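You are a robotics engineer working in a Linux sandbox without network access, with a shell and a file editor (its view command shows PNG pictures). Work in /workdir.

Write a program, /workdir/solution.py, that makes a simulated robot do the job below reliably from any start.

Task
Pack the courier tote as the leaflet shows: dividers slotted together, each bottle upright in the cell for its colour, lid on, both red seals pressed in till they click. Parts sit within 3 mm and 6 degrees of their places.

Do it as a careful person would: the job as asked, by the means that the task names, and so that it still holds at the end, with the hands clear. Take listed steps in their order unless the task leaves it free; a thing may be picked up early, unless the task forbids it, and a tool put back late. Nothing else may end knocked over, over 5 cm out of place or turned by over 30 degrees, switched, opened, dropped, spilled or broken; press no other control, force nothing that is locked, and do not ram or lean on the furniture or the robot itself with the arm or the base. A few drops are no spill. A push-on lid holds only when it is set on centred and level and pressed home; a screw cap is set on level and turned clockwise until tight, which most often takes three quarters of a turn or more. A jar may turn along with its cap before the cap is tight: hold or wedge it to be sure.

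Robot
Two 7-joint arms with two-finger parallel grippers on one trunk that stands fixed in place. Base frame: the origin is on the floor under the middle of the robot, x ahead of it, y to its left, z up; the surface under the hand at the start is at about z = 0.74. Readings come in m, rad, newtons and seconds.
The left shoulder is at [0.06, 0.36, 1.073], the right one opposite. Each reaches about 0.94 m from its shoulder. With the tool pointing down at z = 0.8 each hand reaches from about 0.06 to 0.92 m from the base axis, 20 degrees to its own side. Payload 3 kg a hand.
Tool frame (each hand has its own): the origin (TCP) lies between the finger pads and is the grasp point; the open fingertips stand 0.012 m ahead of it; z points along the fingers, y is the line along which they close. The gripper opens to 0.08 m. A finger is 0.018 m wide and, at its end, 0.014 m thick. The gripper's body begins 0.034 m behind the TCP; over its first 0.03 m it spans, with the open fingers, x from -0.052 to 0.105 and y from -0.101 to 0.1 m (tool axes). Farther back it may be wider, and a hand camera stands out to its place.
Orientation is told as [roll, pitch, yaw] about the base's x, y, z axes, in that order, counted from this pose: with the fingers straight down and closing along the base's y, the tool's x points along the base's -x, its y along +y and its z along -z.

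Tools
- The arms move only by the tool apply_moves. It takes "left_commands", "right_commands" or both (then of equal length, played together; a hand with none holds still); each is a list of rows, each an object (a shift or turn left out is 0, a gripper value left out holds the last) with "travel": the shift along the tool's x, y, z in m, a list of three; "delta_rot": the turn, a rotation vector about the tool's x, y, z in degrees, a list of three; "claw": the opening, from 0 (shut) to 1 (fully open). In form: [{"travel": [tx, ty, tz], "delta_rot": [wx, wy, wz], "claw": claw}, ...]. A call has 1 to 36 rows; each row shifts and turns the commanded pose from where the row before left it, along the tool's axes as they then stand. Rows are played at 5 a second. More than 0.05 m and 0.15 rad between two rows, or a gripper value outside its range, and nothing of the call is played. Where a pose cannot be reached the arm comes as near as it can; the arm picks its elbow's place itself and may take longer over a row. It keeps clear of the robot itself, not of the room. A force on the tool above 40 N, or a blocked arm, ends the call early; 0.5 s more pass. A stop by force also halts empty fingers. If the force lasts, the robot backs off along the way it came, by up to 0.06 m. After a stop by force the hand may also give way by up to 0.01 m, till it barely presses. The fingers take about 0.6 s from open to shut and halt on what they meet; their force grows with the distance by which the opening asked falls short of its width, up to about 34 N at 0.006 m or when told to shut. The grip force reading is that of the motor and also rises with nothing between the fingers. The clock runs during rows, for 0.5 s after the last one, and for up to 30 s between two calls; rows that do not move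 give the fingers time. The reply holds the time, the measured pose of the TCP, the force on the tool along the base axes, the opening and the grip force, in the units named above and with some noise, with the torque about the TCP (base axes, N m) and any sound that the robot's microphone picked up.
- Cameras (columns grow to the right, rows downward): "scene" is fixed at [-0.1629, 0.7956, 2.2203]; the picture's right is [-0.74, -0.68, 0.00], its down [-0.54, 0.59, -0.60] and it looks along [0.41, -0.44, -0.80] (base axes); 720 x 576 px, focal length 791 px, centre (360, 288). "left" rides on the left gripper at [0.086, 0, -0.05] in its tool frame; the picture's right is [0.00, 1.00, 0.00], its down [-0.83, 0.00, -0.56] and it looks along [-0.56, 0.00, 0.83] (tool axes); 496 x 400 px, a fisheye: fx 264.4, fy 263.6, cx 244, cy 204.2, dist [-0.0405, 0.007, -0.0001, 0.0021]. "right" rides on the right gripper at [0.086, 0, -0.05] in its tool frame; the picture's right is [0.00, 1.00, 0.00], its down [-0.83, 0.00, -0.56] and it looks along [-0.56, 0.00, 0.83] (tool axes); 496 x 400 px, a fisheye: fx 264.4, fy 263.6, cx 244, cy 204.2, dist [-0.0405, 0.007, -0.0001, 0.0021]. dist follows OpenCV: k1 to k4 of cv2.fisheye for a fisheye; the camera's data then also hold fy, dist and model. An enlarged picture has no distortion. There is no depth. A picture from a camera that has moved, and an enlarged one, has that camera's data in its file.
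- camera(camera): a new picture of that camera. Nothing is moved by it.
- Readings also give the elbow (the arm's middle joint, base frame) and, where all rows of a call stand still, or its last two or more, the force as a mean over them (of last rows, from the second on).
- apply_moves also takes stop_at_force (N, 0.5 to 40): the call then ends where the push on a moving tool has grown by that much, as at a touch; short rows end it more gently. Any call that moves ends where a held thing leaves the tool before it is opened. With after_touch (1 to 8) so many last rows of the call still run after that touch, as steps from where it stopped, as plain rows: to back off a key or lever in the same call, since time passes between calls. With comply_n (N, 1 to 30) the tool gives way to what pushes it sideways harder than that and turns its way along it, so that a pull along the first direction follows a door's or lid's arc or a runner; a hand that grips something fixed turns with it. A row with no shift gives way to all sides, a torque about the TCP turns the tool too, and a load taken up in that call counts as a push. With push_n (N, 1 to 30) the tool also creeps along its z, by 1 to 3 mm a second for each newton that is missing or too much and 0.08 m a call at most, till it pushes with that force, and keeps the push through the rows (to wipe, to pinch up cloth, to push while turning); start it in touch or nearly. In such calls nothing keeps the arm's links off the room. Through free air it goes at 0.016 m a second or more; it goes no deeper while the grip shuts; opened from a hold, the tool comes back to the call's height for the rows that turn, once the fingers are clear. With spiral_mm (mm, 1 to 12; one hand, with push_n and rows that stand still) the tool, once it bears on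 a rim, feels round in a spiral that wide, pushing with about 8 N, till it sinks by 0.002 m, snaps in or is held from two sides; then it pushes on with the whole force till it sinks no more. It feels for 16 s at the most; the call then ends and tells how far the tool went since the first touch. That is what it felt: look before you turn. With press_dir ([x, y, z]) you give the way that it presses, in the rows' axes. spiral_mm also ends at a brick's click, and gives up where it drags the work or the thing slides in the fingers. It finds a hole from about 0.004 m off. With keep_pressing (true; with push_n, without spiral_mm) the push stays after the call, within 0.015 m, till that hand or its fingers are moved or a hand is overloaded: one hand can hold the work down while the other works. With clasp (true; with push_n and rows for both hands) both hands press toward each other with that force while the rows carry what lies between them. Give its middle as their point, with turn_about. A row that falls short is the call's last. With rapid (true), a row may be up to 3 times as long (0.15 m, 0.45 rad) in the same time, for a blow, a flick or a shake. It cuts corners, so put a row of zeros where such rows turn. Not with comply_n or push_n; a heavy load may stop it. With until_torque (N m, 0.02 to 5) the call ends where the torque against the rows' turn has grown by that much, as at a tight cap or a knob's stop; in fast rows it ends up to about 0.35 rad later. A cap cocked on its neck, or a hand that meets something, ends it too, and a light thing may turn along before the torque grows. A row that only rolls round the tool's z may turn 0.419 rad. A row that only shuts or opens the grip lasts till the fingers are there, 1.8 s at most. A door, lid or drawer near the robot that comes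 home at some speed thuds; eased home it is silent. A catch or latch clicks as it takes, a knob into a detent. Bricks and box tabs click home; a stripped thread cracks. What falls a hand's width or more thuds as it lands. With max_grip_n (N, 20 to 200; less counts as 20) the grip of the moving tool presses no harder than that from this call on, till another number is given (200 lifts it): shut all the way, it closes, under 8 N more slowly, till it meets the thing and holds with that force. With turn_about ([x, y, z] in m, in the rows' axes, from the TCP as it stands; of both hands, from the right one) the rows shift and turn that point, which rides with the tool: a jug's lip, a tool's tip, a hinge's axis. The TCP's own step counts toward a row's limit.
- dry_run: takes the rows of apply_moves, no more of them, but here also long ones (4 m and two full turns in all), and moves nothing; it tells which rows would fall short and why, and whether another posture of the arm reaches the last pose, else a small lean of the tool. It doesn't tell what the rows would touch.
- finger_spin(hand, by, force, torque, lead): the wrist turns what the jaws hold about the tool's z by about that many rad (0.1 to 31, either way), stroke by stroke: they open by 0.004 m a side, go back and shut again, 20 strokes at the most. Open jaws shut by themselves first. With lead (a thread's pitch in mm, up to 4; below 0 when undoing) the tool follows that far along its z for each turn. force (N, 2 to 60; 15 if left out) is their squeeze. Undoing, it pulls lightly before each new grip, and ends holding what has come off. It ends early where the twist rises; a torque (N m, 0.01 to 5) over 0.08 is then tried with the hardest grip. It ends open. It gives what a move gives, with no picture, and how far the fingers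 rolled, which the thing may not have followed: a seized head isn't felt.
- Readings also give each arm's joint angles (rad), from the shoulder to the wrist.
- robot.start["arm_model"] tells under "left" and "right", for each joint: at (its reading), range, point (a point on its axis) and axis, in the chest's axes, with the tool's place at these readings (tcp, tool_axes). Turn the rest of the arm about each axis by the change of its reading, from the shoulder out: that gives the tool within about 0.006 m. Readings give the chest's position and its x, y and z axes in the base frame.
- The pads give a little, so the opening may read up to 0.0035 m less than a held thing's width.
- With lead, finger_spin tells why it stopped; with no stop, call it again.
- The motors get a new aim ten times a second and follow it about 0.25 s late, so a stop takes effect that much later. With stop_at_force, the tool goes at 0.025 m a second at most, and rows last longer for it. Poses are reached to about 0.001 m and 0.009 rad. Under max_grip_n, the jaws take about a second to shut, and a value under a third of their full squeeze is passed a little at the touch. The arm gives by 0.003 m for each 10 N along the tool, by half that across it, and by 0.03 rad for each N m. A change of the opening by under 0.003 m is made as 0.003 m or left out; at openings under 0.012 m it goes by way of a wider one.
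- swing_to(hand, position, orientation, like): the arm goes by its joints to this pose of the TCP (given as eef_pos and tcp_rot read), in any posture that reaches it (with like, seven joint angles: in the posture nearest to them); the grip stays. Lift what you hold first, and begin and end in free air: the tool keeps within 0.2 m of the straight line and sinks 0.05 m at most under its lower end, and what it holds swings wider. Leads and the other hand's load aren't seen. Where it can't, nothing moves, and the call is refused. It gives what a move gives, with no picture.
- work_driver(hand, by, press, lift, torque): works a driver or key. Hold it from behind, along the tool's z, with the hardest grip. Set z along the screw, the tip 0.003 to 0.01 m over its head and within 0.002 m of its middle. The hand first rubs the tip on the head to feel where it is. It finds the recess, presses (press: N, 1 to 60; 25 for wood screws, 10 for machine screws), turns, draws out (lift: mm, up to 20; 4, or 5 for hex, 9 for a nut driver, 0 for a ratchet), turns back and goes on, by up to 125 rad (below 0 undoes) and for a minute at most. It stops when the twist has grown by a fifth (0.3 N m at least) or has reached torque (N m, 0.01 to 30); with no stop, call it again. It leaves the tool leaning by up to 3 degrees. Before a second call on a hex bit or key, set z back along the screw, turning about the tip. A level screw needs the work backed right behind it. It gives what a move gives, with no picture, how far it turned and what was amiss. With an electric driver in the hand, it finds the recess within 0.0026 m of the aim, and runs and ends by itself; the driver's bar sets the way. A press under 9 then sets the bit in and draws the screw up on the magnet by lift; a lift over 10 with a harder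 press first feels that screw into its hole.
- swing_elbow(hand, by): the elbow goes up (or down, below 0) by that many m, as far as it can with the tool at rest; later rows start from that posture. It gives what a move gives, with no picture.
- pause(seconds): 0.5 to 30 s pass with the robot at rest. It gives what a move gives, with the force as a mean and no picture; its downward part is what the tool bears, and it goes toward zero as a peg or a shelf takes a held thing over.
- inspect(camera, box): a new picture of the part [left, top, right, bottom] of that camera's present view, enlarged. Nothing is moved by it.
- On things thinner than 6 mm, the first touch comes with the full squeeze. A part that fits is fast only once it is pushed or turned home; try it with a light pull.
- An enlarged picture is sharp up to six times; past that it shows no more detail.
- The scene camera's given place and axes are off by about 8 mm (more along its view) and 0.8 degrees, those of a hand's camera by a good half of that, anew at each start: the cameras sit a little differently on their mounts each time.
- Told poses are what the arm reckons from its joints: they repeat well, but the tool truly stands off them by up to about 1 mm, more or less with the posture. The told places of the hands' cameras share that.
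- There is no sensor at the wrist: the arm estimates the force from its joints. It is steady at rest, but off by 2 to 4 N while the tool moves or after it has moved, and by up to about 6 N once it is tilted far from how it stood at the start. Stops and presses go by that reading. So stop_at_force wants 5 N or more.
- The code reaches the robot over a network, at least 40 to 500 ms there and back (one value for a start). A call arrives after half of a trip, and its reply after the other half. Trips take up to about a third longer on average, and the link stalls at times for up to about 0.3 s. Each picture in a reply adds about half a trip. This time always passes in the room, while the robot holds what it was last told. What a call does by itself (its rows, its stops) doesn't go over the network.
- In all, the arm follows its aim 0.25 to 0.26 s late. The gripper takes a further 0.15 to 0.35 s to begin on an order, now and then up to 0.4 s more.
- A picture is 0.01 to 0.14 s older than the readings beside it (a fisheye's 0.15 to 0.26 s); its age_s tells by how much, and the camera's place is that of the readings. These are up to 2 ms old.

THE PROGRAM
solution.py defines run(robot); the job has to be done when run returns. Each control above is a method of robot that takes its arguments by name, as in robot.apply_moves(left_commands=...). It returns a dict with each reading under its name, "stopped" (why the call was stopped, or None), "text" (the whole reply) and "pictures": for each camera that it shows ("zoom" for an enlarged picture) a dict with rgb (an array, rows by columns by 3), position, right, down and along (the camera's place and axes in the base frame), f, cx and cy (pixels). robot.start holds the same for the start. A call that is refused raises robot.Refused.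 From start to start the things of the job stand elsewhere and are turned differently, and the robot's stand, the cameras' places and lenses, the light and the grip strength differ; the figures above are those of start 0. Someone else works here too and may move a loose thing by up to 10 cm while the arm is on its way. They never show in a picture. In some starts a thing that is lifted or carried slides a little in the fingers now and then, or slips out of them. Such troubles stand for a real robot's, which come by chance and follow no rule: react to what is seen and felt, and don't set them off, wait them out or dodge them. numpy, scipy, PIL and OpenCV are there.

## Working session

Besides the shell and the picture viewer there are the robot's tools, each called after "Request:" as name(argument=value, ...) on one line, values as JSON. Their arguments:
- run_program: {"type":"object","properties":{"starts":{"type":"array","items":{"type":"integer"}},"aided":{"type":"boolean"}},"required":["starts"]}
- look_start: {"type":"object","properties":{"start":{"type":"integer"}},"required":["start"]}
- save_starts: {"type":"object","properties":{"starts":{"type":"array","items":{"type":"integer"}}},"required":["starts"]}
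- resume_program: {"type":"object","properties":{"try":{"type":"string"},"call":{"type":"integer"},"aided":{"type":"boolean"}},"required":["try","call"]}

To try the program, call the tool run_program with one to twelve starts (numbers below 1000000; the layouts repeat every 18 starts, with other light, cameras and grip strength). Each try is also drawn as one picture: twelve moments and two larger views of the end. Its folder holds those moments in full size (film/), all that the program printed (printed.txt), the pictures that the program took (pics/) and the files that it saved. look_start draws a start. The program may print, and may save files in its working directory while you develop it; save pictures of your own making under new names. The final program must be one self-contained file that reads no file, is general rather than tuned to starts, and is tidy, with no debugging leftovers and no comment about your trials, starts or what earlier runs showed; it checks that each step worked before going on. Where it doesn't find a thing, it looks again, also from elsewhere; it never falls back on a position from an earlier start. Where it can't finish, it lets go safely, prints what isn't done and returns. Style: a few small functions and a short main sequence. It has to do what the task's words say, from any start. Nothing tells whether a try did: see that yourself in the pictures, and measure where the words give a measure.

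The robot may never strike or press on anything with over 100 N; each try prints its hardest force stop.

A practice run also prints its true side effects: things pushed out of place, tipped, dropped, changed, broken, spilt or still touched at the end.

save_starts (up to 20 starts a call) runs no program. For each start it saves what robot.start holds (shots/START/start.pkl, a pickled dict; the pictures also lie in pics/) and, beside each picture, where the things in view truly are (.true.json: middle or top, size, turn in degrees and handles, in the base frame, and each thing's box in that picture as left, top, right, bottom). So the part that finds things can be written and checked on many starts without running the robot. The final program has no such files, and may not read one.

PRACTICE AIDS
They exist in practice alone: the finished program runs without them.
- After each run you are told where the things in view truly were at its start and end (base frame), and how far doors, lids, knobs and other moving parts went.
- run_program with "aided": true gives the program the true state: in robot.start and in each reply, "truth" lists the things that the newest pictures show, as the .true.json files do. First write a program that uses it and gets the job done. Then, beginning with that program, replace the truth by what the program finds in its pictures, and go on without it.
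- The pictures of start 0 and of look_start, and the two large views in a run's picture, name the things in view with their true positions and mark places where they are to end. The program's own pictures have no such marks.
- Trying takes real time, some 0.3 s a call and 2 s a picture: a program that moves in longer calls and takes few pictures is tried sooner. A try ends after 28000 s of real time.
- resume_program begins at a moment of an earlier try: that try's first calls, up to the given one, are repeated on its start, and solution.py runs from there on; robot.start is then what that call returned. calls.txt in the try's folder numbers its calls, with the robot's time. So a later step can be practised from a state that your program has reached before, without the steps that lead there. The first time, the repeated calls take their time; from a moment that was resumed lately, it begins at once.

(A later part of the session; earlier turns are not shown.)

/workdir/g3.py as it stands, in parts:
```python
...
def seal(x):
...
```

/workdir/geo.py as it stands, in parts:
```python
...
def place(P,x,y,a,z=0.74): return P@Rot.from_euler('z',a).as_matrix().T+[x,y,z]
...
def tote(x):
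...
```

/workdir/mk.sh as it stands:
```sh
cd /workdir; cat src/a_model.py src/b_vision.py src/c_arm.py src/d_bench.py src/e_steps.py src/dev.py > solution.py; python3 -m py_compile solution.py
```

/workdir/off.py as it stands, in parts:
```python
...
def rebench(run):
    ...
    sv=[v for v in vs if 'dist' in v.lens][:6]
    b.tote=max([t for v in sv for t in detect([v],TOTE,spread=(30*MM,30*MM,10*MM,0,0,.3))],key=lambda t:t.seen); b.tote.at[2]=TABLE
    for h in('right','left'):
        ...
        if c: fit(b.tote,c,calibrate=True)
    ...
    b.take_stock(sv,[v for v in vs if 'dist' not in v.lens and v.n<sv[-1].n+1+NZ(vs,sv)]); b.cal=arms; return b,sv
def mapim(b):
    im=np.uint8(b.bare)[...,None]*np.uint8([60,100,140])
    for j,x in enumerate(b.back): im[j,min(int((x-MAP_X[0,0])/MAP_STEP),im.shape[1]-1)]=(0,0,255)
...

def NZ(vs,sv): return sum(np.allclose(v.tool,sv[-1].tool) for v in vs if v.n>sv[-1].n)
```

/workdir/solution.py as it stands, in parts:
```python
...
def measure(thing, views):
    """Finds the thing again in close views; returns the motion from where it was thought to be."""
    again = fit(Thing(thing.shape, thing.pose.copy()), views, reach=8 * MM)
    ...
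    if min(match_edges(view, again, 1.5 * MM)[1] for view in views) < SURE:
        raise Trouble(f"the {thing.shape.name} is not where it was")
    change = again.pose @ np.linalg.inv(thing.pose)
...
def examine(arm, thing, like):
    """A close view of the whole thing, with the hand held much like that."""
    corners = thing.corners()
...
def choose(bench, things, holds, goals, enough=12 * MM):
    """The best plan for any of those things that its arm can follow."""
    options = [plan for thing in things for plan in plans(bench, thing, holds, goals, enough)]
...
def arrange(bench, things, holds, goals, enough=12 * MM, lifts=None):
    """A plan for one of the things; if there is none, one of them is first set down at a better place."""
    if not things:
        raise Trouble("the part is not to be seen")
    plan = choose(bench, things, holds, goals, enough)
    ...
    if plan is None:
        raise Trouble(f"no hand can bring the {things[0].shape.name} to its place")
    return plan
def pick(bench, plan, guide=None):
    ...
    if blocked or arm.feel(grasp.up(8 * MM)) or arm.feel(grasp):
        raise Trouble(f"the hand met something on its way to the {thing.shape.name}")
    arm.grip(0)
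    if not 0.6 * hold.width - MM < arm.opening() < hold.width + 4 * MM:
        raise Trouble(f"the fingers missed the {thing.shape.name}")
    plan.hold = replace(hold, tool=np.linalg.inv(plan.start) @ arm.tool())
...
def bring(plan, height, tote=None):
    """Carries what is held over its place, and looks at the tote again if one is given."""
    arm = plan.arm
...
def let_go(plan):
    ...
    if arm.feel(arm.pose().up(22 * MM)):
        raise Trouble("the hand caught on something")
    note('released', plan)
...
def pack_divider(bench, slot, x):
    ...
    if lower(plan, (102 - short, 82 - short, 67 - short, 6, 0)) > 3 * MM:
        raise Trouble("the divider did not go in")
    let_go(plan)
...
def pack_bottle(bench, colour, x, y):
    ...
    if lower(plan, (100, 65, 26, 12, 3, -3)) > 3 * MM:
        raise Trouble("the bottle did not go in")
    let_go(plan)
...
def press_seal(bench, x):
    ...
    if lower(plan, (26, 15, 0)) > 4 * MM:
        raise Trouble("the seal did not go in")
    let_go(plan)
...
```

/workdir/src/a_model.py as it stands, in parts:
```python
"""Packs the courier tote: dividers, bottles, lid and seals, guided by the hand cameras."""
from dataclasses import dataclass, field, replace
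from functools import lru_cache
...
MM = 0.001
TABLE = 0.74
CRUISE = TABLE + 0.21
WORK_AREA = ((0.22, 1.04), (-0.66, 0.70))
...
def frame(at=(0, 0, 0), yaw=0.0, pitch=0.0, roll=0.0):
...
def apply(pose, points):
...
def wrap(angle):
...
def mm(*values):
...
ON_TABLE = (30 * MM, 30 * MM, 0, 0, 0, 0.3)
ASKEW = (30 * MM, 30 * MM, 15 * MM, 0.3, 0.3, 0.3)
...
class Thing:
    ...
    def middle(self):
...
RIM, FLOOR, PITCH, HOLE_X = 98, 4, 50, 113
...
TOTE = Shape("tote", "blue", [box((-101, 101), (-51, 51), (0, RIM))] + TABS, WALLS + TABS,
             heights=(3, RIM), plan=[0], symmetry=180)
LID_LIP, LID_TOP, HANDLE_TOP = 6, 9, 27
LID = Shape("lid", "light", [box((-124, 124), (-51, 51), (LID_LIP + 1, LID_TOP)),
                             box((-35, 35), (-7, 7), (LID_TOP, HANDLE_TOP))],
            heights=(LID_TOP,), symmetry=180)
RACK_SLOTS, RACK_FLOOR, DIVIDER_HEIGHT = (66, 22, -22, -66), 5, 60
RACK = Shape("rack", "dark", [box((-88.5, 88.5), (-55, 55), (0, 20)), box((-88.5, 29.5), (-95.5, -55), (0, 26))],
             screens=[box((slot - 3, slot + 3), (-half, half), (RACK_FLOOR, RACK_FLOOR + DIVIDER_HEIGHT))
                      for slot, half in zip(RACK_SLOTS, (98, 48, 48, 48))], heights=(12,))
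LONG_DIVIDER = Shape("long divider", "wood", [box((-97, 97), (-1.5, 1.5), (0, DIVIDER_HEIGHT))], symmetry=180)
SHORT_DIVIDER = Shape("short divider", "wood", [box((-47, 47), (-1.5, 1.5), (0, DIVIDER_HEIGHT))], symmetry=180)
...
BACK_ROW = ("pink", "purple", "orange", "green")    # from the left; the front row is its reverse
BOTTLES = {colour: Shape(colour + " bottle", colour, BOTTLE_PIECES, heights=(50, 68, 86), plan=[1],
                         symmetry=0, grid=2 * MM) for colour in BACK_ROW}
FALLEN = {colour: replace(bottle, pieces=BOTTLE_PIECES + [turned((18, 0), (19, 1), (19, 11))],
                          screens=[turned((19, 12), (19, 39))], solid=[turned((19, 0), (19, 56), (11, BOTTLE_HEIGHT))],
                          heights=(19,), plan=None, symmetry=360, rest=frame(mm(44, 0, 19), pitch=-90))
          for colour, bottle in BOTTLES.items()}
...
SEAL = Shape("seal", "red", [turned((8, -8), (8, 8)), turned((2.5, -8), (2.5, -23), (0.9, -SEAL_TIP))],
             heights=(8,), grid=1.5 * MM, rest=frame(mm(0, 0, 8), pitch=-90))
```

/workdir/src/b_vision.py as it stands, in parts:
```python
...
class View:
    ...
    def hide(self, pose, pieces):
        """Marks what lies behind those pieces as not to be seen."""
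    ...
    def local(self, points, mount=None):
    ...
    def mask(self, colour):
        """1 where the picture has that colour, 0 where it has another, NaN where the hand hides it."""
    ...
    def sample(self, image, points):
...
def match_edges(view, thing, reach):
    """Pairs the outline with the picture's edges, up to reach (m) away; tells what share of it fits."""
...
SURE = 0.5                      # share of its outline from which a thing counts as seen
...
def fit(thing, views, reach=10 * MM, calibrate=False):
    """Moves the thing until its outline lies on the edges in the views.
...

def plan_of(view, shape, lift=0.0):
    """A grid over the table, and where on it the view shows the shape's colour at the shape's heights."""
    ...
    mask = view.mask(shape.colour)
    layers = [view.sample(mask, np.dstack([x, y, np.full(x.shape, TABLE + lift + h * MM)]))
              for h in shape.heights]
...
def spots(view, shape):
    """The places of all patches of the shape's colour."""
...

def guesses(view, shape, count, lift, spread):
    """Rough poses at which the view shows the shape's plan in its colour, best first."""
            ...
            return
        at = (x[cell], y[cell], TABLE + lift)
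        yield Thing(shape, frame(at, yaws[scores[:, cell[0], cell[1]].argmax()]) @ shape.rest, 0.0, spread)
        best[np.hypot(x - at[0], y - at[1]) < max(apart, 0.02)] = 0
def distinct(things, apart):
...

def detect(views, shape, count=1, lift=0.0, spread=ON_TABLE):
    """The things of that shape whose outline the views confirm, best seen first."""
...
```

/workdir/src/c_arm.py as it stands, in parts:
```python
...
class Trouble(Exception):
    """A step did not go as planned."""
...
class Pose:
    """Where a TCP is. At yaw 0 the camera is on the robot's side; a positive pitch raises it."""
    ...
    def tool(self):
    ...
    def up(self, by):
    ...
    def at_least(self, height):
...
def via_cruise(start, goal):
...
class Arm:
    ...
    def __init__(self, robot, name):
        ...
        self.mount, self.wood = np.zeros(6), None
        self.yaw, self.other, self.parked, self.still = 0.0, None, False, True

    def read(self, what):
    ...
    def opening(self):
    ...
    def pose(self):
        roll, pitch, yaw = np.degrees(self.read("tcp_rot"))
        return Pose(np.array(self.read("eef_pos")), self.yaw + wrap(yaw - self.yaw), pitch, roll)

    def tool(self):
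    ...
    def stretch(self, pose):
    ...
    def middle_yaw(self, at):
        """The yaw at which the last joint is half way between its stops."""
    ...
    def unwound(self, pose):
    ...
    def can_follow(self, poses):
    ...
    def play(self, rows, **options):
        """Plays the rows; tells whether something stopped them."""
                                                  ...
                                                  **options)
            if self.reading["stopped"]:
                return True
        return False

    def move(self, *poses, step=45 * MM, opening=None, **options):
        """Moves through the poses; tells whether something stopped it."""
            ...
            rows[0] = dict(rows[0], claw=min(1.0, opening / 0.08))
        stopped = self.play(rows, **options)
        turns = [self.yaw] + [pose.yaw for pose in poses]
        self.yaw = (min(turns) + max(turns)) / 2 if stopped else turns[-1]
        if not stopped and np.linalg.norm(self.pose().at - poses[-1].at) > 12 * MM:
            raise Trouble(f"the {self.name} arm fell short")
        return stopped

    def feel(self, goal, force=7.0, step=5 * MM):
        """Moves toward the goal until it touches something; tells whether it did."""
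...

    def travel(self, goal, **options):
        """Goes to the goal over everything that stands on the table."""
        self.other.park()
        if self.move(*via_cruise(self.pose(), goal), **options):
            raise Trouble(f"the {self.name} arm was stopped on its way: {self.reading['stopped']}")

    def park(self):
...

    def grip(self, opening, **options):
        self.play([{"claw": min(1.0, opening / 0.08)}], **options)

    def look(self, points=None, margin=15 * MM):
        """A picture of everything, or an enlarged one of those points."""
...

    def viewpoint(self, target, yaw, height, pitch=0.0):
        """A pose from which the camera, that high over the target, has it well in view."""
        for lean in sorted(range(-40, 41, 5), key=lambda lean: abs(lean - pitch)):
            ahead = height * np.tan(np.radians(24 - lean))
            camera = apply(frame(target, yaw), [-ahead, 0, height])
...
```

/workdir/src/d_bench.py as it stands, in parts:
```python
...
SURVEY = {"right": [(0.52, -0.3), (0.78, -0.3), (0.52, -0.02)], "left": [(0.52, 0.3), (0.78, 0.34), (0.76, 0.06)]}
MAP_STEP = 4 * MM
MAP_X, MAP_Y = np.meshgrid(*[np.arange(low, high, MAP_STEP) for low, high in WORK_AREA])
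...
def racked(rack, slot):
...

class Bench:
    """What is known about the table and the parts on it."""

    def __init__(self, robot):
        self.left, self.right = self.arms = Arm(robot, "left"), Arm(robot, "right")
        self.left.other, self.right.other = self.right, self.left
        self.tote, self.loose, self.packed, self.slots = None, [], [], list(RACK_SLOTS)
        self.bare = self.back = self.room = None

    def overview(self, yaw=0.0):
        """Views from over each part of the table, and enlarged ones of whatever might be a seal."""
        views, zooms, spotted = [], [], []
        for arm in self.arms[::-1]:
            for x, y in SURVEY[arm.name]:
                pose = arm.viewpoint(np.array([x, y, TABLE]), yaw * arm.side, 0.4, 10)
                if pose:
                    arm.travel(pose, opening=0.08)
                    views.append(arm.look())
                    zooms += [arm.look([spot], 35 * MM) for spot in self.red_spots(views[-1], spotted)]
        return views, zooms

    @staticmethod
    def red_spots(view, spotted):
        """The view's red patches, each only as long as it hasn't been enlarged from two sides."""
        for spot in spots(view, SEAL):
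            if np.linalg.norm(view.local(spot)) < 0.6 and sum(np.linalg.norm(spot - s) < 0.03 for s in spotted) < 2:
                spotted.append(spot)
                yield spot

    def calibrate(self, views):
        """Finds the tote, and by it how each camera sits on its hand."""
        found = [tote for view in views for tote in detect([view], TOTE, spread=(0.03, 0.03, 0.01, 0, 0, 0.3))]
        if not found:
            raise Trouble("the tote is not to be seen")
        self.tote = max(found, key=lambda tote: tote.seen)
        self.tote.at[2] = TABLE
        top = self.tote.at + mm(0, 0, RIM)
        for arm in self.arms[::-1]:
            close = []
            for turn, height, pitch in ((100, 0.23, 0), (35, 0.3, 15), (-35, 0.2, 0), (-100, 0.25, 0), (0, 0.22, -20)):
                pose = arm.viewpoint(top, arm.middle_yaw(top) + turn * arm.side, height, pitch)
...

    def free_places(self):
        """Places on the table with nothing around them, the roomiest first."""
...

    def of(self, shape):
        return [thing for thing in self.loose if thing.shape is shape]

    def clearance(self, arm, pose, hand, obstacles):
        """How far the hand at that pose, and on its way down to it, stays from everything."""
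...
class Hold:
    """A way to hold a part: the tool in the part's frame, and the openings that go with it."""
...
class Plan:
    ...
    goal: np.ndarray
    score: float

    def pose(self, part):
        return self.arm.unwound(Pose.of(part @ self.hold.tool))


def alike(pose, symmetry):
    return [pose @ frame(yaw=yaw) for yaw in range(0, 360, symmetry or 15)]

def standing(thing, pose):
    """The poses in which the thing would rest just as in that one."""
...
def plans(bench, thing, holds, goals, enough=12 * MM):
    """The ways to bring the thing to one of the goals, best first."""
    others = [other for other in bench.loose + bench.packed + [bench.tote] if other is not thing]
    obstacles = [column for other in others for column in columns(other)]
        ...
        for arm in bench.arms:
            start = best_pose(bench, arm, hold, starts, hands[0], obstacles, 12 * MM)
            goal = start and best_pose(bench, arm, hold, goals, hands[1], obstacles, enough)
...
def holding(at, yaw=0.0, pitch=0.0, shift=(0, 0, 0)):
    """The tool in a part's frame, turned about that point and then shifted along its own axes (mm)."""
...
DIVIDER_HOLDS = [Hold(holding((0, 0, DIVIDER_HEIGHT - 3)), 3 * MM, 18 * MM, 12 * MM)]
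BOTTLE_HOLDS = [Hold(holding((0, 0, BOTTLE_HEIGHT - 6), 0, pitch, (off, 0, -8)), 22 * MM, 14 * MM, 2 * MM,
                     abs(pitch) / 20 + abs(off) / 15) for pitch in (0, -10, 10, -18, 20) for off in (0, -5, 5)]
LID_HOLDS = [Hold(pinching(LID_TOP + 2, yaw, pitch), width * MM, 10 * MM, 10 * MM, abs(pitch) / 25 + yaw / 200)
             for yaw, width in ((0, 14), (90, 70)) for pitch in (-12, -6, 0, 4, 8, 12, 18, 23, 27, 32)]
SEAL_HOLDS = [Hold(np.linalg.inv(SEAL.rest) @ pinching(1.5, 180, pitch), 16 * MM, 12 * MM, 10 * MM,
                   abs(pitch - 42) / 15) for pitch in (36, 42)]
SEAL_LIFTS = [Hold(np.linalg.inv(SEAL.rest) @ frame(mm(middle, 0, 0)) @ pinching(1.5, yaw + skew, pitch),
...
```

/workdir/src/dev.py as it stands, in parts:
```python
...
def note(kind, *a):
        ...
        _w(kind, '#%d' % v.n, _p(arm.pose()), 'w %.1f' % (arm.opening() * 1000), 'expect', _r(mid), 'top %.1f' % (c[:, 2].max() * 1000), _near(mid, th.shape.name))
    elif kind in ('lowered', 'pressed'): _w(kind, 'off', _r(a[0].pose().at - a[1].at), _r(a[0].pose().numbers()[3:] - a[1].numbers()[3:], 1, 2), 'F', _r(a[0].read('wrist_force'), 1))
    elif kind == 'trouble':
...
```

```bash
cd /workdir && python3 - <<'E'
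p='src/b_vision.py'; s=open(p).read()
s=s.replace("def plan_of(view, shape, lift=0.0):","def plan_of(view, shape, lift=0):").replace("TABLE + lift + h * MM","TABLE + (lift + h) * MM")
s=s.replace("def guesses(view, shape, count, lift, spread):","def guesses(view, shape, count, lift):").replace("TABLE + lift)","TABLE + lift * MM)")
s=s.replace("@ shape.rest, 0.0, spread)","@ shape.rest)")
a=s.index("def detect(")
s=s[:a]+'''def detect(views, shape, count=1, lift=0, spread=ON_TABLE):
    """The things of that shape, about lift mm over the table, whose outline the views confirm; best seen first."""
    found = [fit(replace(guess, spread=spread), [view]) for view in views
             for guess in guesses(view, shape, count + 1, lift)]
    found = [fit(thing, views, 4 * MM) for thing in distinct(found, 0.015)[:count + 3]]
    return distinct([thing for thing in found if thing.seen > SURE], 0.03)[:count]

'''
open(p,'w').write(s)

p='src/c_arm.py'; s=open(p).read()
s=s.replace('''            if self.reading["stopped"]:
                return True
''','''            if "left the tool" in (self.reading["stopped"] or ""):
                raise Trouble("the part slipped out of the fingers")
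            if self.reading["stopped"]:
                return True
''')
s=s.replace('''        stopped = self.play(rows, **options)
        turns = [self.yaw] + [pose.yaw for pose in poses]
        self.yaw = (min(turns) + max(turns)) / 2 if stopped else turns[-1]
        if not stopped and np.linalg.norm(self.pose().at - poses[-1].at) > 12 * MM:
            raise Trouble(f"the {self.name} arm fell short")
        return stopped
''','''        return self.play(rows, **options)
''')
s=s.replace('''        return Pose(np.array(self.read("eef_pos")), self.yaw + wrap(yaw - self.yaw), pitch, roll)
''','''        return self.unwound(Pose(np.array(self.read("eef_pos")), yaw, pitch, roll))
''')
s=s.replace("self.yaw, self.other, self.parked, self.still = 0.0, None, False, True","self.other, self.parked, self.still = None, False, True")
s=s.replace('''    def travel(self, goal, **options):''','''    def travel(self, goal):''')
s=s.replace('''        if self.move(*via_cruise(self.pose(), goal), **options):
            raise Trouble(f"the {self.name} arm was stopped on its way: {self.reading['stopped']}")
''','''        if self.move(*via_cruise(self.pose(), goal)) or np.linalg.norm(self.pose().at - goal.at) > 0.02:
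            raise Trouble(f"the {self.name} arm did not get to its place")
''')
s=s.replace('''    def grip(self, opening, **options):
        self.play([{"claw": min(1.0, opening / 0.08)}], **options)
''','''    def grip(self, opening):
        self.play([{"claw": min(1.0, opening / 0.08)}])
''')
s=s.replace('''    def viewpoint(self, target, yaw, height, pitch=0.0):
        """A pose from which the camera, that high over the target, has it well in view."""''','''    def viewpoint(self, target, yaw, height, pitch=0.0, off_axis=10):
        """A pose from which the camera, that high over the target, sees it so many degrees above its axis."""''')
s=s.replace("np.radians(24 - lean)","np.radians(34 - off_axis - lean)")
open(p,'w').write(s)

p='src/d_bench.py'; s=open(p).read()
a=s.index("class Bench:"); b=s.index("    def free_places(self):")
s=s[:a]+'''class Bench:
    """What is known about the table and the parts on it."""

    def __init__(self, robot):
        self.left, self.right = self.arms = Arm(robot, "left"), Arm(robot, "right")
        self.left.other, self.right.other = self.right, self.left
        self.tote, self.loose, self.slots = None, [], list(RACK_SLOTS)
        self.seats = []             # the packed parts, posed in the tote's frame
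        self.held = None            # the plan for the part that is in a hand
        self.calibrated = self.surveyed = False
        self.back = self.room = None

    def of(self, shape):
        return [thing for thing in self.loose if thing.shape is shape]

    def packed(self, *shapes):
        return [replace(part, pose=self.tote.pose @ part.pose) for part in self.seats
                if part.shape in shapes or not shapes]

    def pack(self, shape, seat):
        self.seats.append(Thing(shape, seat))
        at = self.packed()[-1].at
        self.loose = [thing for thing in self.loose if np.linalg.norm(thing.at - at) > 0.02]

    def arm_over(self, at):
        """The arm that is best placed to work straight down on that point, and its pose there."""
        options = [(arm, Pose(at, arm.middle_yaw(at) + 45 * arm.side)) for arm in self.arms]
        return min(options, key=lambda o: max(o[0].stretch(o[1]), 0.66) + 0.02 * o[0].parked)

    def survey(self, yaw):
        views, zooms = self.overview(yaw)
        self.find_tote(views)
        if not self.calibrated:
            self.calibrate(views)
        self.take_stock(views, zooms)
        self.map_table(views)
        self.surveyed = True

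    def overview(self, yaw):
        """Views from over each part of the table, and enlarged ones of whatever might be a seal."""
        views, zooms, spotted = [], [], []
        for arm in self.arms[::-1]:
            poses = [arm.viewpoint(np.array([x, y, TABLE]), yaw * arm.side, 0.4, 10) for x, y in SURVEY[arm.name]]
            if self.seats:
                poses.append(arm.viewpoint(self.tote.at, yaw * arm.side, 0.36, 0, 26))
            for pose in filter(None, poses):
                arm.travel(pose)
                if arm.opening() < 0.07:
                    arm.grip(0.08)
                views.append(arm.look())
                zooms += [arm.look([spot], 35 * MM) for spot in self.red_spots(views[-1], spotted)]
        return views, zooms

    @staticmethod
    def red_spots(view, spotted):
        """The view's red patches, each only as long as it hasn't been enlarged from two sides."""
        for spot in spots(view, SEAL):
            if np.linalg.norm(view.local(spot)) < 0.6 and sum(np.linalg.norm(spot - s) < 0.03 for s in spotted) < 2:
                spotted.append(spot)
                yield spot

    def find_tote(self, views):
        """Finds the tote, by its lid once that is on; its x axis points to the left at first and keeps its sense."""
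        if not self.calibrated:
            found = [tote for view in views for tote in detect([view], TOTE, spread=(0.03, 0.03, 0.01, 0, 0, 0.3))]
        elif self.packed(LID):
            found = detect(views, LID, lift=RIM - LID_LIP)
        else:
            found = detect(views, TOTE) + [fit(replace(self.tote), views)]
        best = max(found, key=lambda thing: thing.seen, default=None)
        if best is None or best.seen < SURE:
            raise Trouble("the tote is not to be seen")
        former = self.tote.yaw if self.calibrated else 90
        self.tote = Thing(TOTE, frame([*best.at[:2], TABLE], former + wrap(2 * (best.yaw - former)) / 2))

    def calibrate(self, views):
        """Finds, by the tote, how each camera sits on its hand."""
        top = self.tote.at + mm(0, 0, RIM)
        for arm in self.arms[::-1]:
            arm.mount, close = np.zeros(6), []
            for turn, height, pitch in ((100, 0.23, 0), (35, 0.3, 15), (-35, 0.2, 0), (-100, 0.25, 0), (0, 0.22, -20)):
                pose = arm.viewpoint(top, arm.middle_yaw(top) + turn * arm.side, height, pitch)
                if pose:
                    arm.travel(pose)
                    close.append(arm.look(self.tote.corners()))
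            fit(self.tote, close, calibrate=True)
            fit(self.tote, close + [view for view in views if view.arm is arm], 4 * MM, calibrate=True)
            if min(match_edges(view, self.tote, 1.5 * MM)[1] for view in close) < SURE:
                raise Trouble("the views of the tote do not agree")
        self.calibrated = True

    def search(self, groups, count, *haunts):
        """The loose parts of a kind that there are so many of, from groups of views that are read together.

        Each haunt is a shape and a height (mm) at which such a part may rest, the likeliest first.
        """
        packed, found = self.packed(haunts[0][0]), []
        for shape, lift in haunts:
            if len(found) + len(packed) < count:
                found += [thing for views in groups
                          for thing in detect(views, shape, count, lift, ASKEW if lift else ON_TABLE)
                          if all(np.linalg.norm(thing.middle - part.middle) > 0.02 for part in packed)
                          and thing.middle[0] < np.interp(thing.middle[1], MAP_Y[:, 0], self.back) + 0.02]
                found = distinct(found, 0.03)
        return found[:count - len(packed)]

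    def take_stock(self, views, zooms):
        """Lists the parts that are still to be packed, also those that have fallen somewhere."""
        self.loose = self.search([views], 1, (RACK, 0))
        self.loose += [racked(rack, slot) for rack in self.of(RACK) for slot in self.slots]
        self.loose += self.search([views], 1, (LID, 0), (LID, 10), (LID, 95), (LID, 50))
        self.loose += self.search([[zoom] for zoom in zooms], 2, (SEAL, 0), (SEAL, 20), (SEAL, 101))
        for colour, bottle in BOTTLES.items():
            self.loose += self.search([views], 2, (bottle, 0), *[(FALLEN[colour], lift) for lift in (0, 15, 70, 95, 40)])
            for thing in self.of(bottle):
                if (np.abs(apply(np.linalg.inv(self.tote.pose), thing.at)[:2]) < mm(101, 51)).all():
                    thing.at[2] = TABLE + FLOOR * MM

    def map_table(self, views):
        """Maps the leaflets' foot line, and the distance to anything unknown."""
        table = np.dstack([MAP_X, MAP_Y, np.full(MAP_X.shape, TABLE)])
        known = np.uint8(np.any([view.sample(view.mask("wood"), table) > 0.9 for view in views], axis=0))
        for thing in self.loose + [self.tote]:
            cells = (thing.corners()[:, :2] - [MAP_X[0, 0], MAP_Y[0, 0]]) / MAP_STEP
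            plan = cv2.fillConvexPoly(np.zeros_like(known), cv2.convexHull(np.int32(cells)), 1)
            known |= cv2.dilate(plan, np.ones((5, 5)))
        hidden = cv2.blur(np.float32(known == 0), (26, 1), anchor=(0, 0)) > 0.9
        self.back = minimum_filter1d(np.where(hidden & (MAP_X > 0.7), MAP_X, WORK_AREA[0][1]).min(1), 9)
        self.room = cv2.distanceTransform(known, cv2.DIST_L2, 3) * MAP_STEP

'''+s[b:]
s=s.replace('''    def of(self, shape):
        return [thing for thing in self.loose if thing.shape is shape]

    def clearance''','''    def clearance''')
s=s.replace("bench.loose + bench.packed + [bench.tote]","bench.loose + bench.packed() + [bench.tote]")
s=s.replace('''        return self.arm.unwound(Pose.of(part @ self.hold.tool))
''','''        return self.arm.unwound(Pose.of(part @ self.hold.tool))

    def holds(self):
        return 0.6 * self.hold.width - MM < self.arm.opening() < self.hold.width + 4 * MM
''')
s=s.replace('''LID_HOLDS =''','''CELL_HOLDS = [replace(hold, spare=4 * MM) for hold in BOTTLE_HOLDS]
FALLEN_HOLDS = [Hold(np.linalg.inv(FALLEN["pink"].rest) @ holding((-36, 0, 19), 180, pitch, (0, 0, -3)), 22 * MM,
                     spare * MM, 10 * MM, abs(pitch - 45) / 20 - spare / 30) for pitch in (35, 45, 55) for spare in (6, 14)]
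FALLEN_LIFTS = [Hold(np.linalg.inv(FALLEN["pink"].rest) @ holding((middle, 0, 19), yaw, pitch, (0, 0, -3)), width * MM,
                     spare * MM, 8 * MM, abs(pitch) / 30 - spare / 30) for middle, width in ((0, 38), (30, 38), (-35, 22))
                for yaw in (0, 180) for pitch in (-20, 0, 20, 40) for spare in (5, 14)]
LID_HOLDS =''')
open(p,'w').write(s)
E
cat > src/e_steps.py <<'E'

# ------------------------------------------------------------------ picking and placing

def measure(thing, views):
    """Finds the thing again in close views; returns the motion from where it was thought to be."""
    again = fit(replace(thing), views, 8 * MM)
    note('measure', thing, again)
    if min(match_edges(view, again, 3 * MM)[1] for view in views) < SURE:
        raise Trouble(f"the {thing.shape.name} is not where it was")
    change = again.pose @ np.linalg.inv(thing.pose)
    thing.pose = again.pose
    return change


def examine(arm, thing, like):
    """A close view of the whole thing, with the hand held much like that."""
    corners = thing.corners()
    top = np.r_[thing.middle[:2], corners[:, 2].max()]
    height = max(0.15 + 0.3 * np.ptp(corners, axis=0).max(), CRUISE - 0.02 - top[2])
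    return look_at(arm, arm.viewpoint(top, like.yaw, height, like.pitch), corners)


def look_at(arm, pose, points):
    if pose is None:
        raise Trouble(f"the {arm.name} camera can't get close enough")
    arm.travel(pose)
    return arm.look(points)


def choose(bench, things, holds, goals, enough=12 * MM):
    """The best plan for any of those things that its arm can follow."""
    options = [plan for thing in things for plan in plans(bench, thing, holds, goals, enough)]
    for plan in sorted(options, key=lambda plan: -plan.score)[:8]:
        start, goal = plan.pose(plan.start), plan.pose(plan.goal)
        note('plan', plan, start, goal)
        if plan.arm.can_follow(via_cruise(plan.arm.pose(), start) + via_cruise(start, goal)):
            return plan
    return None


def arrange(bench, things, holds, goals, enough=12 * MM, lifts=None):
    """A plan for one of the things; if there is none, one of them is first set down at a better place."""
    if not things:
        raise Trouble("the part is not to be seen")
    plan = choose(bench, [thing for thing in things if thing.spread is not ASKEW], holds, goals, enough)
    for thing in things:
        if plan is None:
            places = (frame(at, yaw) @ thing.shape.rest for at in bench.free_places()[:12]
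                      for yaw in range(0, 360 if thing.shape.symmetry else 1, 45))
            good = islice((place for place in places if any(
                plan.score > 3 for plan in plans(bench, replace(thing, pose=place), holds, goals, enough))), 12)
            aside = choose(bench, [thing], lifts or holds, [pose for place in good for pose in standing(thing, place)])
            if aside:
                pick(bench, aside)
                set_down(bench, aside)
                plan = choose(bench, [thing], holds, goals, enough)
    if plan is None:
        raise Trouble(f"no hand can bring the {things[0].shape.name} to its place")
    return plan


def grasp(bench, plan, guide=None):
    """Takes hold of the planned thing, which may be found by a guide that it stands in."""
    arm, hold, thing = plan.arm, plan.hold, plan.thing
    views = [examine(arm, guide or thing, plan.pose(plan.start))]
    plan.start = measure(guide or thing, views) @ plan.start
    arm.move(plan.pose(plan.start).up(0.07), opening=hold.width + hold.spare)
    blocked = arm.feel(plan.pose(plan.start).up(28 * MM), step=10 * MM)
    if not blocked and not guide:
        plan.start = measure(thing, views + [arm.look(thing.corners())]) @ plan.start
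    if blocked or arm.feel(plan.pose(plan.start).up(8 * MM)) or arm.feel(plan.pose(plan.start)):
        raise Trouble(f"the hand met something on its way to the {thing.shape.name}")
    arm.grip(0)
    if not plan.holds():
        arm.grip(hold.width + hold.spare)
        raise Trouble(f"the fingers missed the {thing.shape.name}")
    off = np.linalg.inv(plan.start @ hold.tool) @ arm.tool()    # the pads centre the thing along their y
    plan.hold = replace(hold, tool=hold.tool @ frame(off[:3, 3] * [1, 0, 1], pitch=np.degrees(off[0, 2])))
    bench.loose.remove(thing)
    bench.held = plan
    note('gripped', plan)


def pick(bench, plan, guide=None):
    grasp(bench, plan, guide)
    arm = plan.arm
    if arm.feel(arm.pose().up(18 * MM), force=15) or arm.move(arm.pose().at_least(CRUISE)):
        raise Trouble(f"the {plan.thing.shape.name} is caught")


def bring(plan, height, tote=None):
    """Carries what is held over its place, and looks at the tote again if one is given."""
    arm = plan.arm
    arm.travel(plan.pose(plan.goal).up(height))
    if tote:
        view = arm.look(tote.corners())
        view.hide(arm.tool() @ np.linalg.inv(plan.hold.tool), plan.thing.shape.pieces)
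        plan.goal = measure(tote, [view]) @ plan.goal
    note('brought', plan)


def lower(plan, stages):
    """Goes down in stages (mm over the goal), setting the hand right at each; returns how high it ended."""
    arm, goal = plan.arm, plan.pose(plan.goal)
    for height in stages:
        if not plan.holds():
            raise Trouble("the part slipped out of the fingers")
        if arm.feel(goal.up(height * MM), step=(5 if height > 2 else 1.5) * MM):
            break
    note('lowered', arm, goal)
    return arm.pose().at[2] - goal.at[2]


def let_go(bench, plan):
    arm = plan.arm
    arm.grip(plan.hold.width + plan.hold.slack)
    plan.thing.pose, plan.thing.spread, bench.held = plan.goal, ON_TABLE, None
    bench.loose.append(plan.thing)
    if arm.feel(arm.pose().up(22 * MM)):
        raise Trouble("the hand caught on something")


def set_down(bench, plan):
    bring(plan, 0.07)
    lower(plan, (20, 4, -1))
    let_go(bench, plan)


def put_back(bench):
    """Returns what a hand still holds to where it was taken from."""
    plan = bench.held
    if plan and plan.holds():
        plan.goal = plan.start
        set_down(bench, plan)
    bench.held = None


def touch(bench, top, over=5 * MM):
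    """Sets the shut fingers lightly on a point; returns the arm, and how much higher they came to rest."""
    arm, goal = bench.arm_over(top + mm(0, 0, 12))
    arm.travel(goal.up(over + 0.04))
    arm.grip(0)
    if not arm.feel(goal.up(over)):
        arm.feel(goal.up(-5 * MM), 8, 1.5 * MM)
    note('pressed', arm, goal)
    return arm, arm.pose().at[2] - goal.at[2]


def push(arm, force):
    """Presses on with that force; tells whether something clicked."""
    arm.play([{}] * 4, push_n=force)
    note('pushed', force, arm.pose().at, arm.read('wrist_force'), arm.reading['text'][-300:])
    return any(sound in arm.reading["text"] for sound in ("snap", "click"))


# ------------------------------------------------------------------ the job

def pack_divider(bench, slot, x):
    shape, yaw, short = (LONG_DIVIDER, 0, 8) if slot == RACK_SLOTS[0] else (SHORT_DIVIDER, 90, 17)
    seat = frame(mm(x, 0, FLOOR), yaw)
    if slot in bench.slots:
        if not bench.of(RACK):
            raise Trouble("the rack is not to be seen")
        rack = bench.of(RACK)[0]
        divider = min(bench.of(shape), key=lambda thing: np.linalg.norm(thing.at - racked(rack, slot).at))
        divider.pose = racked(rack, slot).pose
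        plan = choose(bench, [divider], DIVIDER_HOLDS, alike(bench.tote.pose @ seat @ frame(mm(0, 0, short)), 180))
        if plan is None:
            raise Trouble("no hand can bring the divider to the tote")
        pick(bench, plan, rack)
        bring(plan, 0.125, bench.tote)
        if lower(plan, (102 - short, 82 - short, 67 - short, 6, 0)) > 6 * MM:
            raise Trouble("the divider did not go in")
        bench.slots.remove(slot)
        let_go(bench, plan)
    if abs(touch(bench, apply(bench.tote.pose @ seat, mm(0, 0, DIVIDER_HEIGHT)), 18 * MM)[1]) > 2.5 * MM:
        raise Trouble("the divider does not sit at its height")
    bench.pack(shape, seat)


def stand_up(bench, bottle):
    goals = [pose for at in bench.free_places()[:8] for pose in alike(frame(at), 30)]
    plan = arrange(bench, [bottle], FALLEN_HOLDS, goals, lifts=FALLEN_LIFTS)
    pick(bench, plan)
    set_down(bench, plan)
    bottle.shape = BOTTLES[bottle.shape.colour]


def off_centre(bench, bottle, seat):
    """The shift that would bring a bottle in the tote to its seat, as seen from straight above."""
    arm, pose = bench.arm_over(bottle.at + mm(0, 0, RIM))
    view = look_at(arm, arm.viewpoint(pose.at, pose.yaw, 0.2, 0, 30), bench.tote.corners())
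    bottle.pose = measure(bench.tote, [view]) @ bottle.pose
    measure(bottle, [view])
    note('off_centre', np.round(1000 * ((bench.tote.pose @ seat)[:3, 3] - bottle.at), 1))
    return (bench.tote.pose @ seat)[:3, 3] - bottle.at


def centre(bench, bottle, seat):
    """Shifts a bottle to the middle of its cell, unless it stands there or the fingers have no room."""
    for _ in range(3):
        shift = off_centre(bench, bottle, seat)
        plan = np.linalg.norm(shift) > 2 * MM and choose(bench, [bottle], CELL_HOLDS, alike(bottle.pose, 0), 4 * MM)
        if not plan:
            return
        grasp(bench, plan, bench.tote)
        plan.goal = frame(shift) @ plan.start
        plan.arm.feel(plan.arm.pose().up(3 * MM))
        lower(plan, (3, -3))
        let_go(bench, plan)


def pack_bottle(bench, colour, x, y):
    seat = frame(mm(x, y, FLOOR))
    for bottle in bench.of(FALLEN[colour]):
        stand_up(bench, bottle)
    bottle = next((thing for thing in bench.of(BOTTLES[colour]) if thing.at[2] > TABLE + 2 * MM), None)
    if bottle is None or np.linalg.norm(off_centre(bench, bottle, seat)) > 0.02:
        things, holds = ([bottle], CELL_HOLDS) if bottle else (bench.of(BOTTLES[colour]), BOTTLE_HOLDS)
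        plan = arrange(bench, things, holds, alike(bench.tote.pose @ seat, 0), 4 * MM)
        pick(bench, plan, bottle and bench.tote)
        bring(plan, 0.115, bench.tote)
        if lower(plan, (100, 65, 26, 12, 3, -3)) > 12 * MM:
            raise Trouble("the bottle did not go in")
        let_go(bench, plan)
        bottle = plan.thing
    centre(bench, bottle, seat)
    bench.pack(bottle.shape, seat)


def close_lid(bench):
    seat = frame(mm(0, 0, RIM - LID_LIP))
    plan = arrange(bench, bench.of(LID), LID_HOLDS, alike(bench.tote.pose @ seat, 180))
    plan.goal = measure(bench.tote, [examine(plan.arm, bench.tote, plan.pose(plan.goal))]) @ plan.goal
    pick(bench, plan)
    bring(plan, 0.05)
    if not -2 * MM < lower(plan, (25, 10, 3, -4)) < 14 * MM:
        raise Trouble("the lid did not come to lie on the tote")
    let_go(bench, plan)
    handle = apply(plan.goal, mm(0, 0, HANDLE_TOP))
    arm, _ = touch(bench, handle, 10 * MM)
    push(arm, 15)
    if abs(arm.pose().at[2] - 12 * MM - handle[2]) > 2 * MM:
        raise Trouble("the lid is not seated")
    bench.pack(LID, seat)


def find_lid(bench, arm, yaw):
    """Measures the closed tote by its lid; returns the view and the motion from where it was thought to be."""
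    lid = bench.packed(LID)[0]
    view = examine(arm, lid, Pose(lid.at, yaw))
    change = measure(lid, [view])
    bench.tote.pose = change @ bench.tote.pose
    return view, change


def insert_seal(bench, seat):
    goals = alike(bench.tote.pose @ seat @ frame(mm(0, 0, 8)), 0)
    plan = arrange(bench, bench.of(SEAL), SEAL_HOLDS, goals, 6 * MM, SEAL_LIFTS)
    arm = plan.arm
    plan.goal = find_lid(bench, arm, plan.pose(plan.goal).yaw)[1] @ plan.goal
    pick(bench, plan)
    bring(plan, 0.04)
    if 2 * MM < lower(plan, (26, 15, 0)) < 20 * MM:
        arm.play([{}], push_n=8, spiral_mm=3, press_dir=(-arm.tool()[2, :3]).tolist())
        note('spiral', arm.pose().at - plan.pose(plan.goal).at, arm.reading['text'][-500:])
    if arm.pose().at[2] > plan.pose(plan.goal).at[2] + 4 * MM:
        raise Trouble("the seal did not go in")
    let_go(bench, plan)


def press_seal(bench, x):
    seat = frame(mm(x, 0, RIM - LID_LIP + LID_TOP + 8))
    for inserted in (False, True):
        arm, pose = bench.arm_over(bench.tote.at + mm(0, 0, RIM))
        view, _ = find_lid(bench, arm, pose.yaw)
        head = apply(bench.tote.pose @ seat, mm(0, 0, 8))
        if view.sample(view.mask("red"), head[None, None]) > 0.5:
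            break
        if inserted:
            raise Trouble("the seal is not in its hole")
        insert_seal(bench, seat)
    arm, height = touch(bench, head, 14 * MM)
    if height < -3 * MM or not any(push(arm, force) for force in (22, 26, 30)):
        raise Trouble("the seal did not click")
    bench.pack(SEAL, seat)


def steps():
    """The leaflet's steps in their order, each as its name, its function and its arguments."""
    for slot, x in zip(RACK_SLOTS, (0, -PITCH, 0, PITCH)):
        yield "divider", pack_divider, (slot, x)
    for y, colours in ((-PITCH / 2, BACK_ROW), (PITCH / 2, BACK_ROW[::-1])):
        for k, colour in enumerate(colours):
            yield colour + " bottle", pack_bottle, (colour, (1.5 - k) * PITCH, y)
    yield "lid", close_lid, ()
    for x in (HOLE_X, -HOLE_X):
        yield "seal", press_seal, (x,)


def persist(bench, step, arguments, troubles):
    """Does a step; after each mishap the hands are freed and the table is surveyed anew, from another side."""
    for yaw in (0, 0, 30, -30, 15, -15):
        try:
            if not bench.surveyed:
                put_back(bench)
                bench.survey(yaw)
                note('stock', [(t.shape.name, np.round(t.middle, 3).tolist(), round(float(t.seen), 2)) for t in bench.loose])
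            note('step', step.__name__, arguments)
            step(bench, *arguments)
            return True
        except troubles as trouble:
            print(f"Starting this step over: {trouble}.")
            note('NOTE', trouble)
            note('trouble', bench)
            bench.surveyed = False
    return False


def run(robot):
    bench, todo, troubles = Bench(robot), list(steps()), (Trouble, robot.Refused)
    while todo and persist(bench, *todo[0][1:], troubles):
        todo.pop(0)
    for finish in (lambda: put_back(bench), bench.left.park, bench.right.park):
        with suppress(*troubles):
            finish()
    print("Not done: " + ", ".join(name for name, *_ in todo) if todo else "The tote is packed and sealed.")
E
sed -i 's/^from dataclasses import/from contextlib import suppress\nfrom dataclasses import/' src/a_model.py
sh mk.sh; python3 -c "import solution" ; rm -f trace.txt; sed -n 1,30p t8.py
```

```text
from off import *
def bench_of(s):
    b=Bench(FR(s)); T=truth(s); b.back=np.full(len(MAP_Y),1.04)
    for t in T:
        c=np.r_[t['centre'][:2],TABLE]; n=t['name']
        if n=='courier tote': b.tote=Thing(TOTE,frame(c,t['yaw']))
        if n=='tote lid': b.loose.append(Thing(LID,frame(c,t['yaw'])))
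        if n.endswith('bottle') and n.split()[0] in BOTTLES: b.loose.append(Thing(BOTTLES[n.split()[0]],frame(c)))
    return b
if __name__=='__main__':
  for s in (7,12):
    b=bench_of(s); t0=time.time()
    for x,y in((75,25),(25,25),(-75,-25)):
        ps=plans(b,b.of(BOTTLES['pink'])[0],BOTTLE_HOLDS,alike(b.tote.pose@frame(mm(x,y,FLOOR)),0),4*MM)
        for p in ps[:2]: print(s,x,y,p.arm.name,round(p.score,2),np.round(p.pose(p.start).numbers(),3),np.round(p.pose(p.goal).numbers(),3),round(p.hold.cost,2))
    print(time.time()-t0)
```

```bash
cd /workdir && python3 - <<'E'
p='src/d_bench.py'; s=open(p).read()
s=s.replace("        self.back = self.room = None\n","        self.back, self.room = np.full(len(MAP_Y), WORK_AREA[0][1]), None\n")
s=s.replace('''        self.take_stock(views, zooms)
        self.map_table(views)
''','''        self.take_stock(views)
        self.map_table(views)
        self.loose += self.search([[zoom] for zoom in zooms], 2, (SEAL, 0), (SEAL, 20), (SEAL, 101))
''')
s=s.replace('''        self.loose += self.search([[zoom] for zoom in zooms], 2, (SEAL, 0), (SEAL, 20), (SEAL, 101))
        for colour''','''        for colour''')
s=s.replace("def take_stock(self, views, zooms):","def take_stock(self, views):").replace('"""Lists the parts that are still','"""Lists the larger parts that are still')
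s=s.replace("hands[0], obstacles, 12 * MM)","hands[0], obstacles, max(enough, hold.spare - 2 * MM))")
s=s.replace('''    score: float
''','''    score: float
    guide: Thing = None         # what the part stands in, and is found by
''')
open(p,'w').write(s)
p='src/e_steps.py'; s=open(p).read()
s=s.replace("    bench.held = plan\n","    bench.held, plan.guide = plan, guide\n")
s=s.replace('''def bring(plan, height, tote=None):
    """Carries what is held over its place, and looks at the tote again if one is given."""''','''def bring(plan, height, into=None):
    """Carries what is held over its place, and looks again at what it is to go into."""''')
s=s.replace('''    if tote:
        view = arm.look(tote.corners())''','''    if into:
        view = arm.look(into.corners())''').replace("measure(tote, [view]) @ plan.goal\n    note('brought'","measure(into, [view]) @ plan.goal\n    note('brought'")
s=s.replace('''def set_down(bench, plan):
    bring(plan, 0.07)
    lower(plan, (20, 4, -1))''','''def set_down(bench, plan, into=None):
    bring(plan, 0.125 if into else 0.05, into)
    lower(plan, (25, 4, -1))''')
s=s.replace('''        plan.goal = plan.start
        set_down(bench, plan)''','''        plan.goal = plan.start
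        set_down(bench, plan, plan.guide)''')
s=s.replace("arm.viewpoint(pose.at, pose.yaw, 0.2, 0, 30)","arm.viewpoint(pose.at, pose.yaw - 90 * arm.side, 0.2, 0, 30)")
open(p,'w').write(s)
p='off.py'; s=open(p).read()
a=s.index("    b.tote=max("); b=s.index("def mapim")
s=s[:a]+'''    b.find_tote(sv)
    for h in('right','left'):
        c=[v for v in vs if v.arm.name==h and 'dist' not in v.lens and v.n>sv[-1].n+NZ(vs,sv)]
        if c: fit(b.tote,c,calibrate=True)
        fit(b.tote,c+[v for v in sv if v.arm.name==h],reach=4*MM,calibrate=True)
    b.calibrated=True; b.take_stock(sv); b.map_table(sv); b.loose+=b.search([[v] for v in vs if 'dist' not in v.lens and v.n<sv[-1].n+1+NZ(vs,sv)],2,(SEAL,0),(SEAL,20),(SEAL,101)); b.cal=arms; return b,sv
'''+s[b:]
s=s.replace("np.uint8(b.bare)","np.uint8(b.room>0)")
open(p,'w').write(s)
E
sh mk.sh; python3 t13.py 010_start18 010_start29 010_start30 010_start33 010_start34 010_start35
cat > t18.py <<'E'
from off import *
for s,c,at,yaw in ((29,'orange',(.7728,-.3),-143),(30,'purple',(.7966,-.1388),-34),(35,'purple',(.7322,-.0888),170)):
    b,sv=rebench('010_start%d'%s); b.loose=[t for t in b.loose if 'divider' not in t.shape.name and t.shape.colour not in(c,'green')]
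    th=Thing(FALLEN[c],frame((*at,TABLE),yaw)@FALLEN[c].rest); b.loose.append(th); t0=time.time()
    P=lambda ps:'none' if not ps else '%d %s %.1f y%d p%d->%s y%d p%d'%(len(ps),ps[0].arm.name[0],ps[0].score,ps[0].pose(ps[0].start).yaw,ps[0].pose(ps[0].start).pitch,ps[0].pose(ps[0].goal).at.round(3),ps[0].pose(ps[0].goal).yaw,ps[0].pose(ps[0].goal).pitch)
    goals=[pose for at in b.free_places()[:8] for pose in alike(frame(at),30)]
    print(s,P(plans(b,th,FALLEN_HOLDS,goals)),'%.0fs'%(time.time()-t0),P(plans(b,th,FALLEN_LIFTS,[frame(b.free_places()[0],y)@th.shape.rest for y in range(0,360,90)])))
E
python3 t18.py
```

```text
010_start18 8s n=16 | rack 1.6/0.99 | lid 1.7/1.02 | seal 9000.0/0.96 | seal 9000.0/0.95 | bottles err [1.2 1.2] seen 0.92
010_start29 7s n=16 | rack 1.1/0.97 | lid 0.4/1.00 | seal 9000.0/0.97 | seal 9000.0/0.96 | bottles err [1.3 1.8] seen 0.72
010_start30 6s n=16 | rack 0.9/0.97 | lid 1.0/0.99 | seal 9000.0/0.98 | seal 9000.0/0.93 | bottles err [1.8 1.8] seen 0.94
010_start33 7s n=16 | rack 1.5/0.98 | lid 0.9/1.00 | seal 9000.0/0.88 | seal 9000.0/0.88 | bottles err [1.4 1.5] seen 0.91
010_start34 8s n=16 | rack 2.4/0.97 | lid 2.2/1.00 | seal 9000.0/0.93 | seal 9000.0/0.91 | bottles err [1.7 1.7] seen 0.83
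010_start35 8s n=16 | rack 0.8/0.98 | lid 0.2/1.00 | seal 9000.0/0.97 | seal 9000.0/0.94 | bottles err [0.7 0.8] seen 0.87
29 none 0s 4 r 4.0 y36 p0->[0.604 0.06  0.762] y89 p0
30 none 0s 28 r 4.6 y146 p0->[ 0.591 -0.228  0.762] y0 p0
35 none 0s 4 r 4.3 y170 p0->[ 0.46  -0.215  0.762] y89 p0
```

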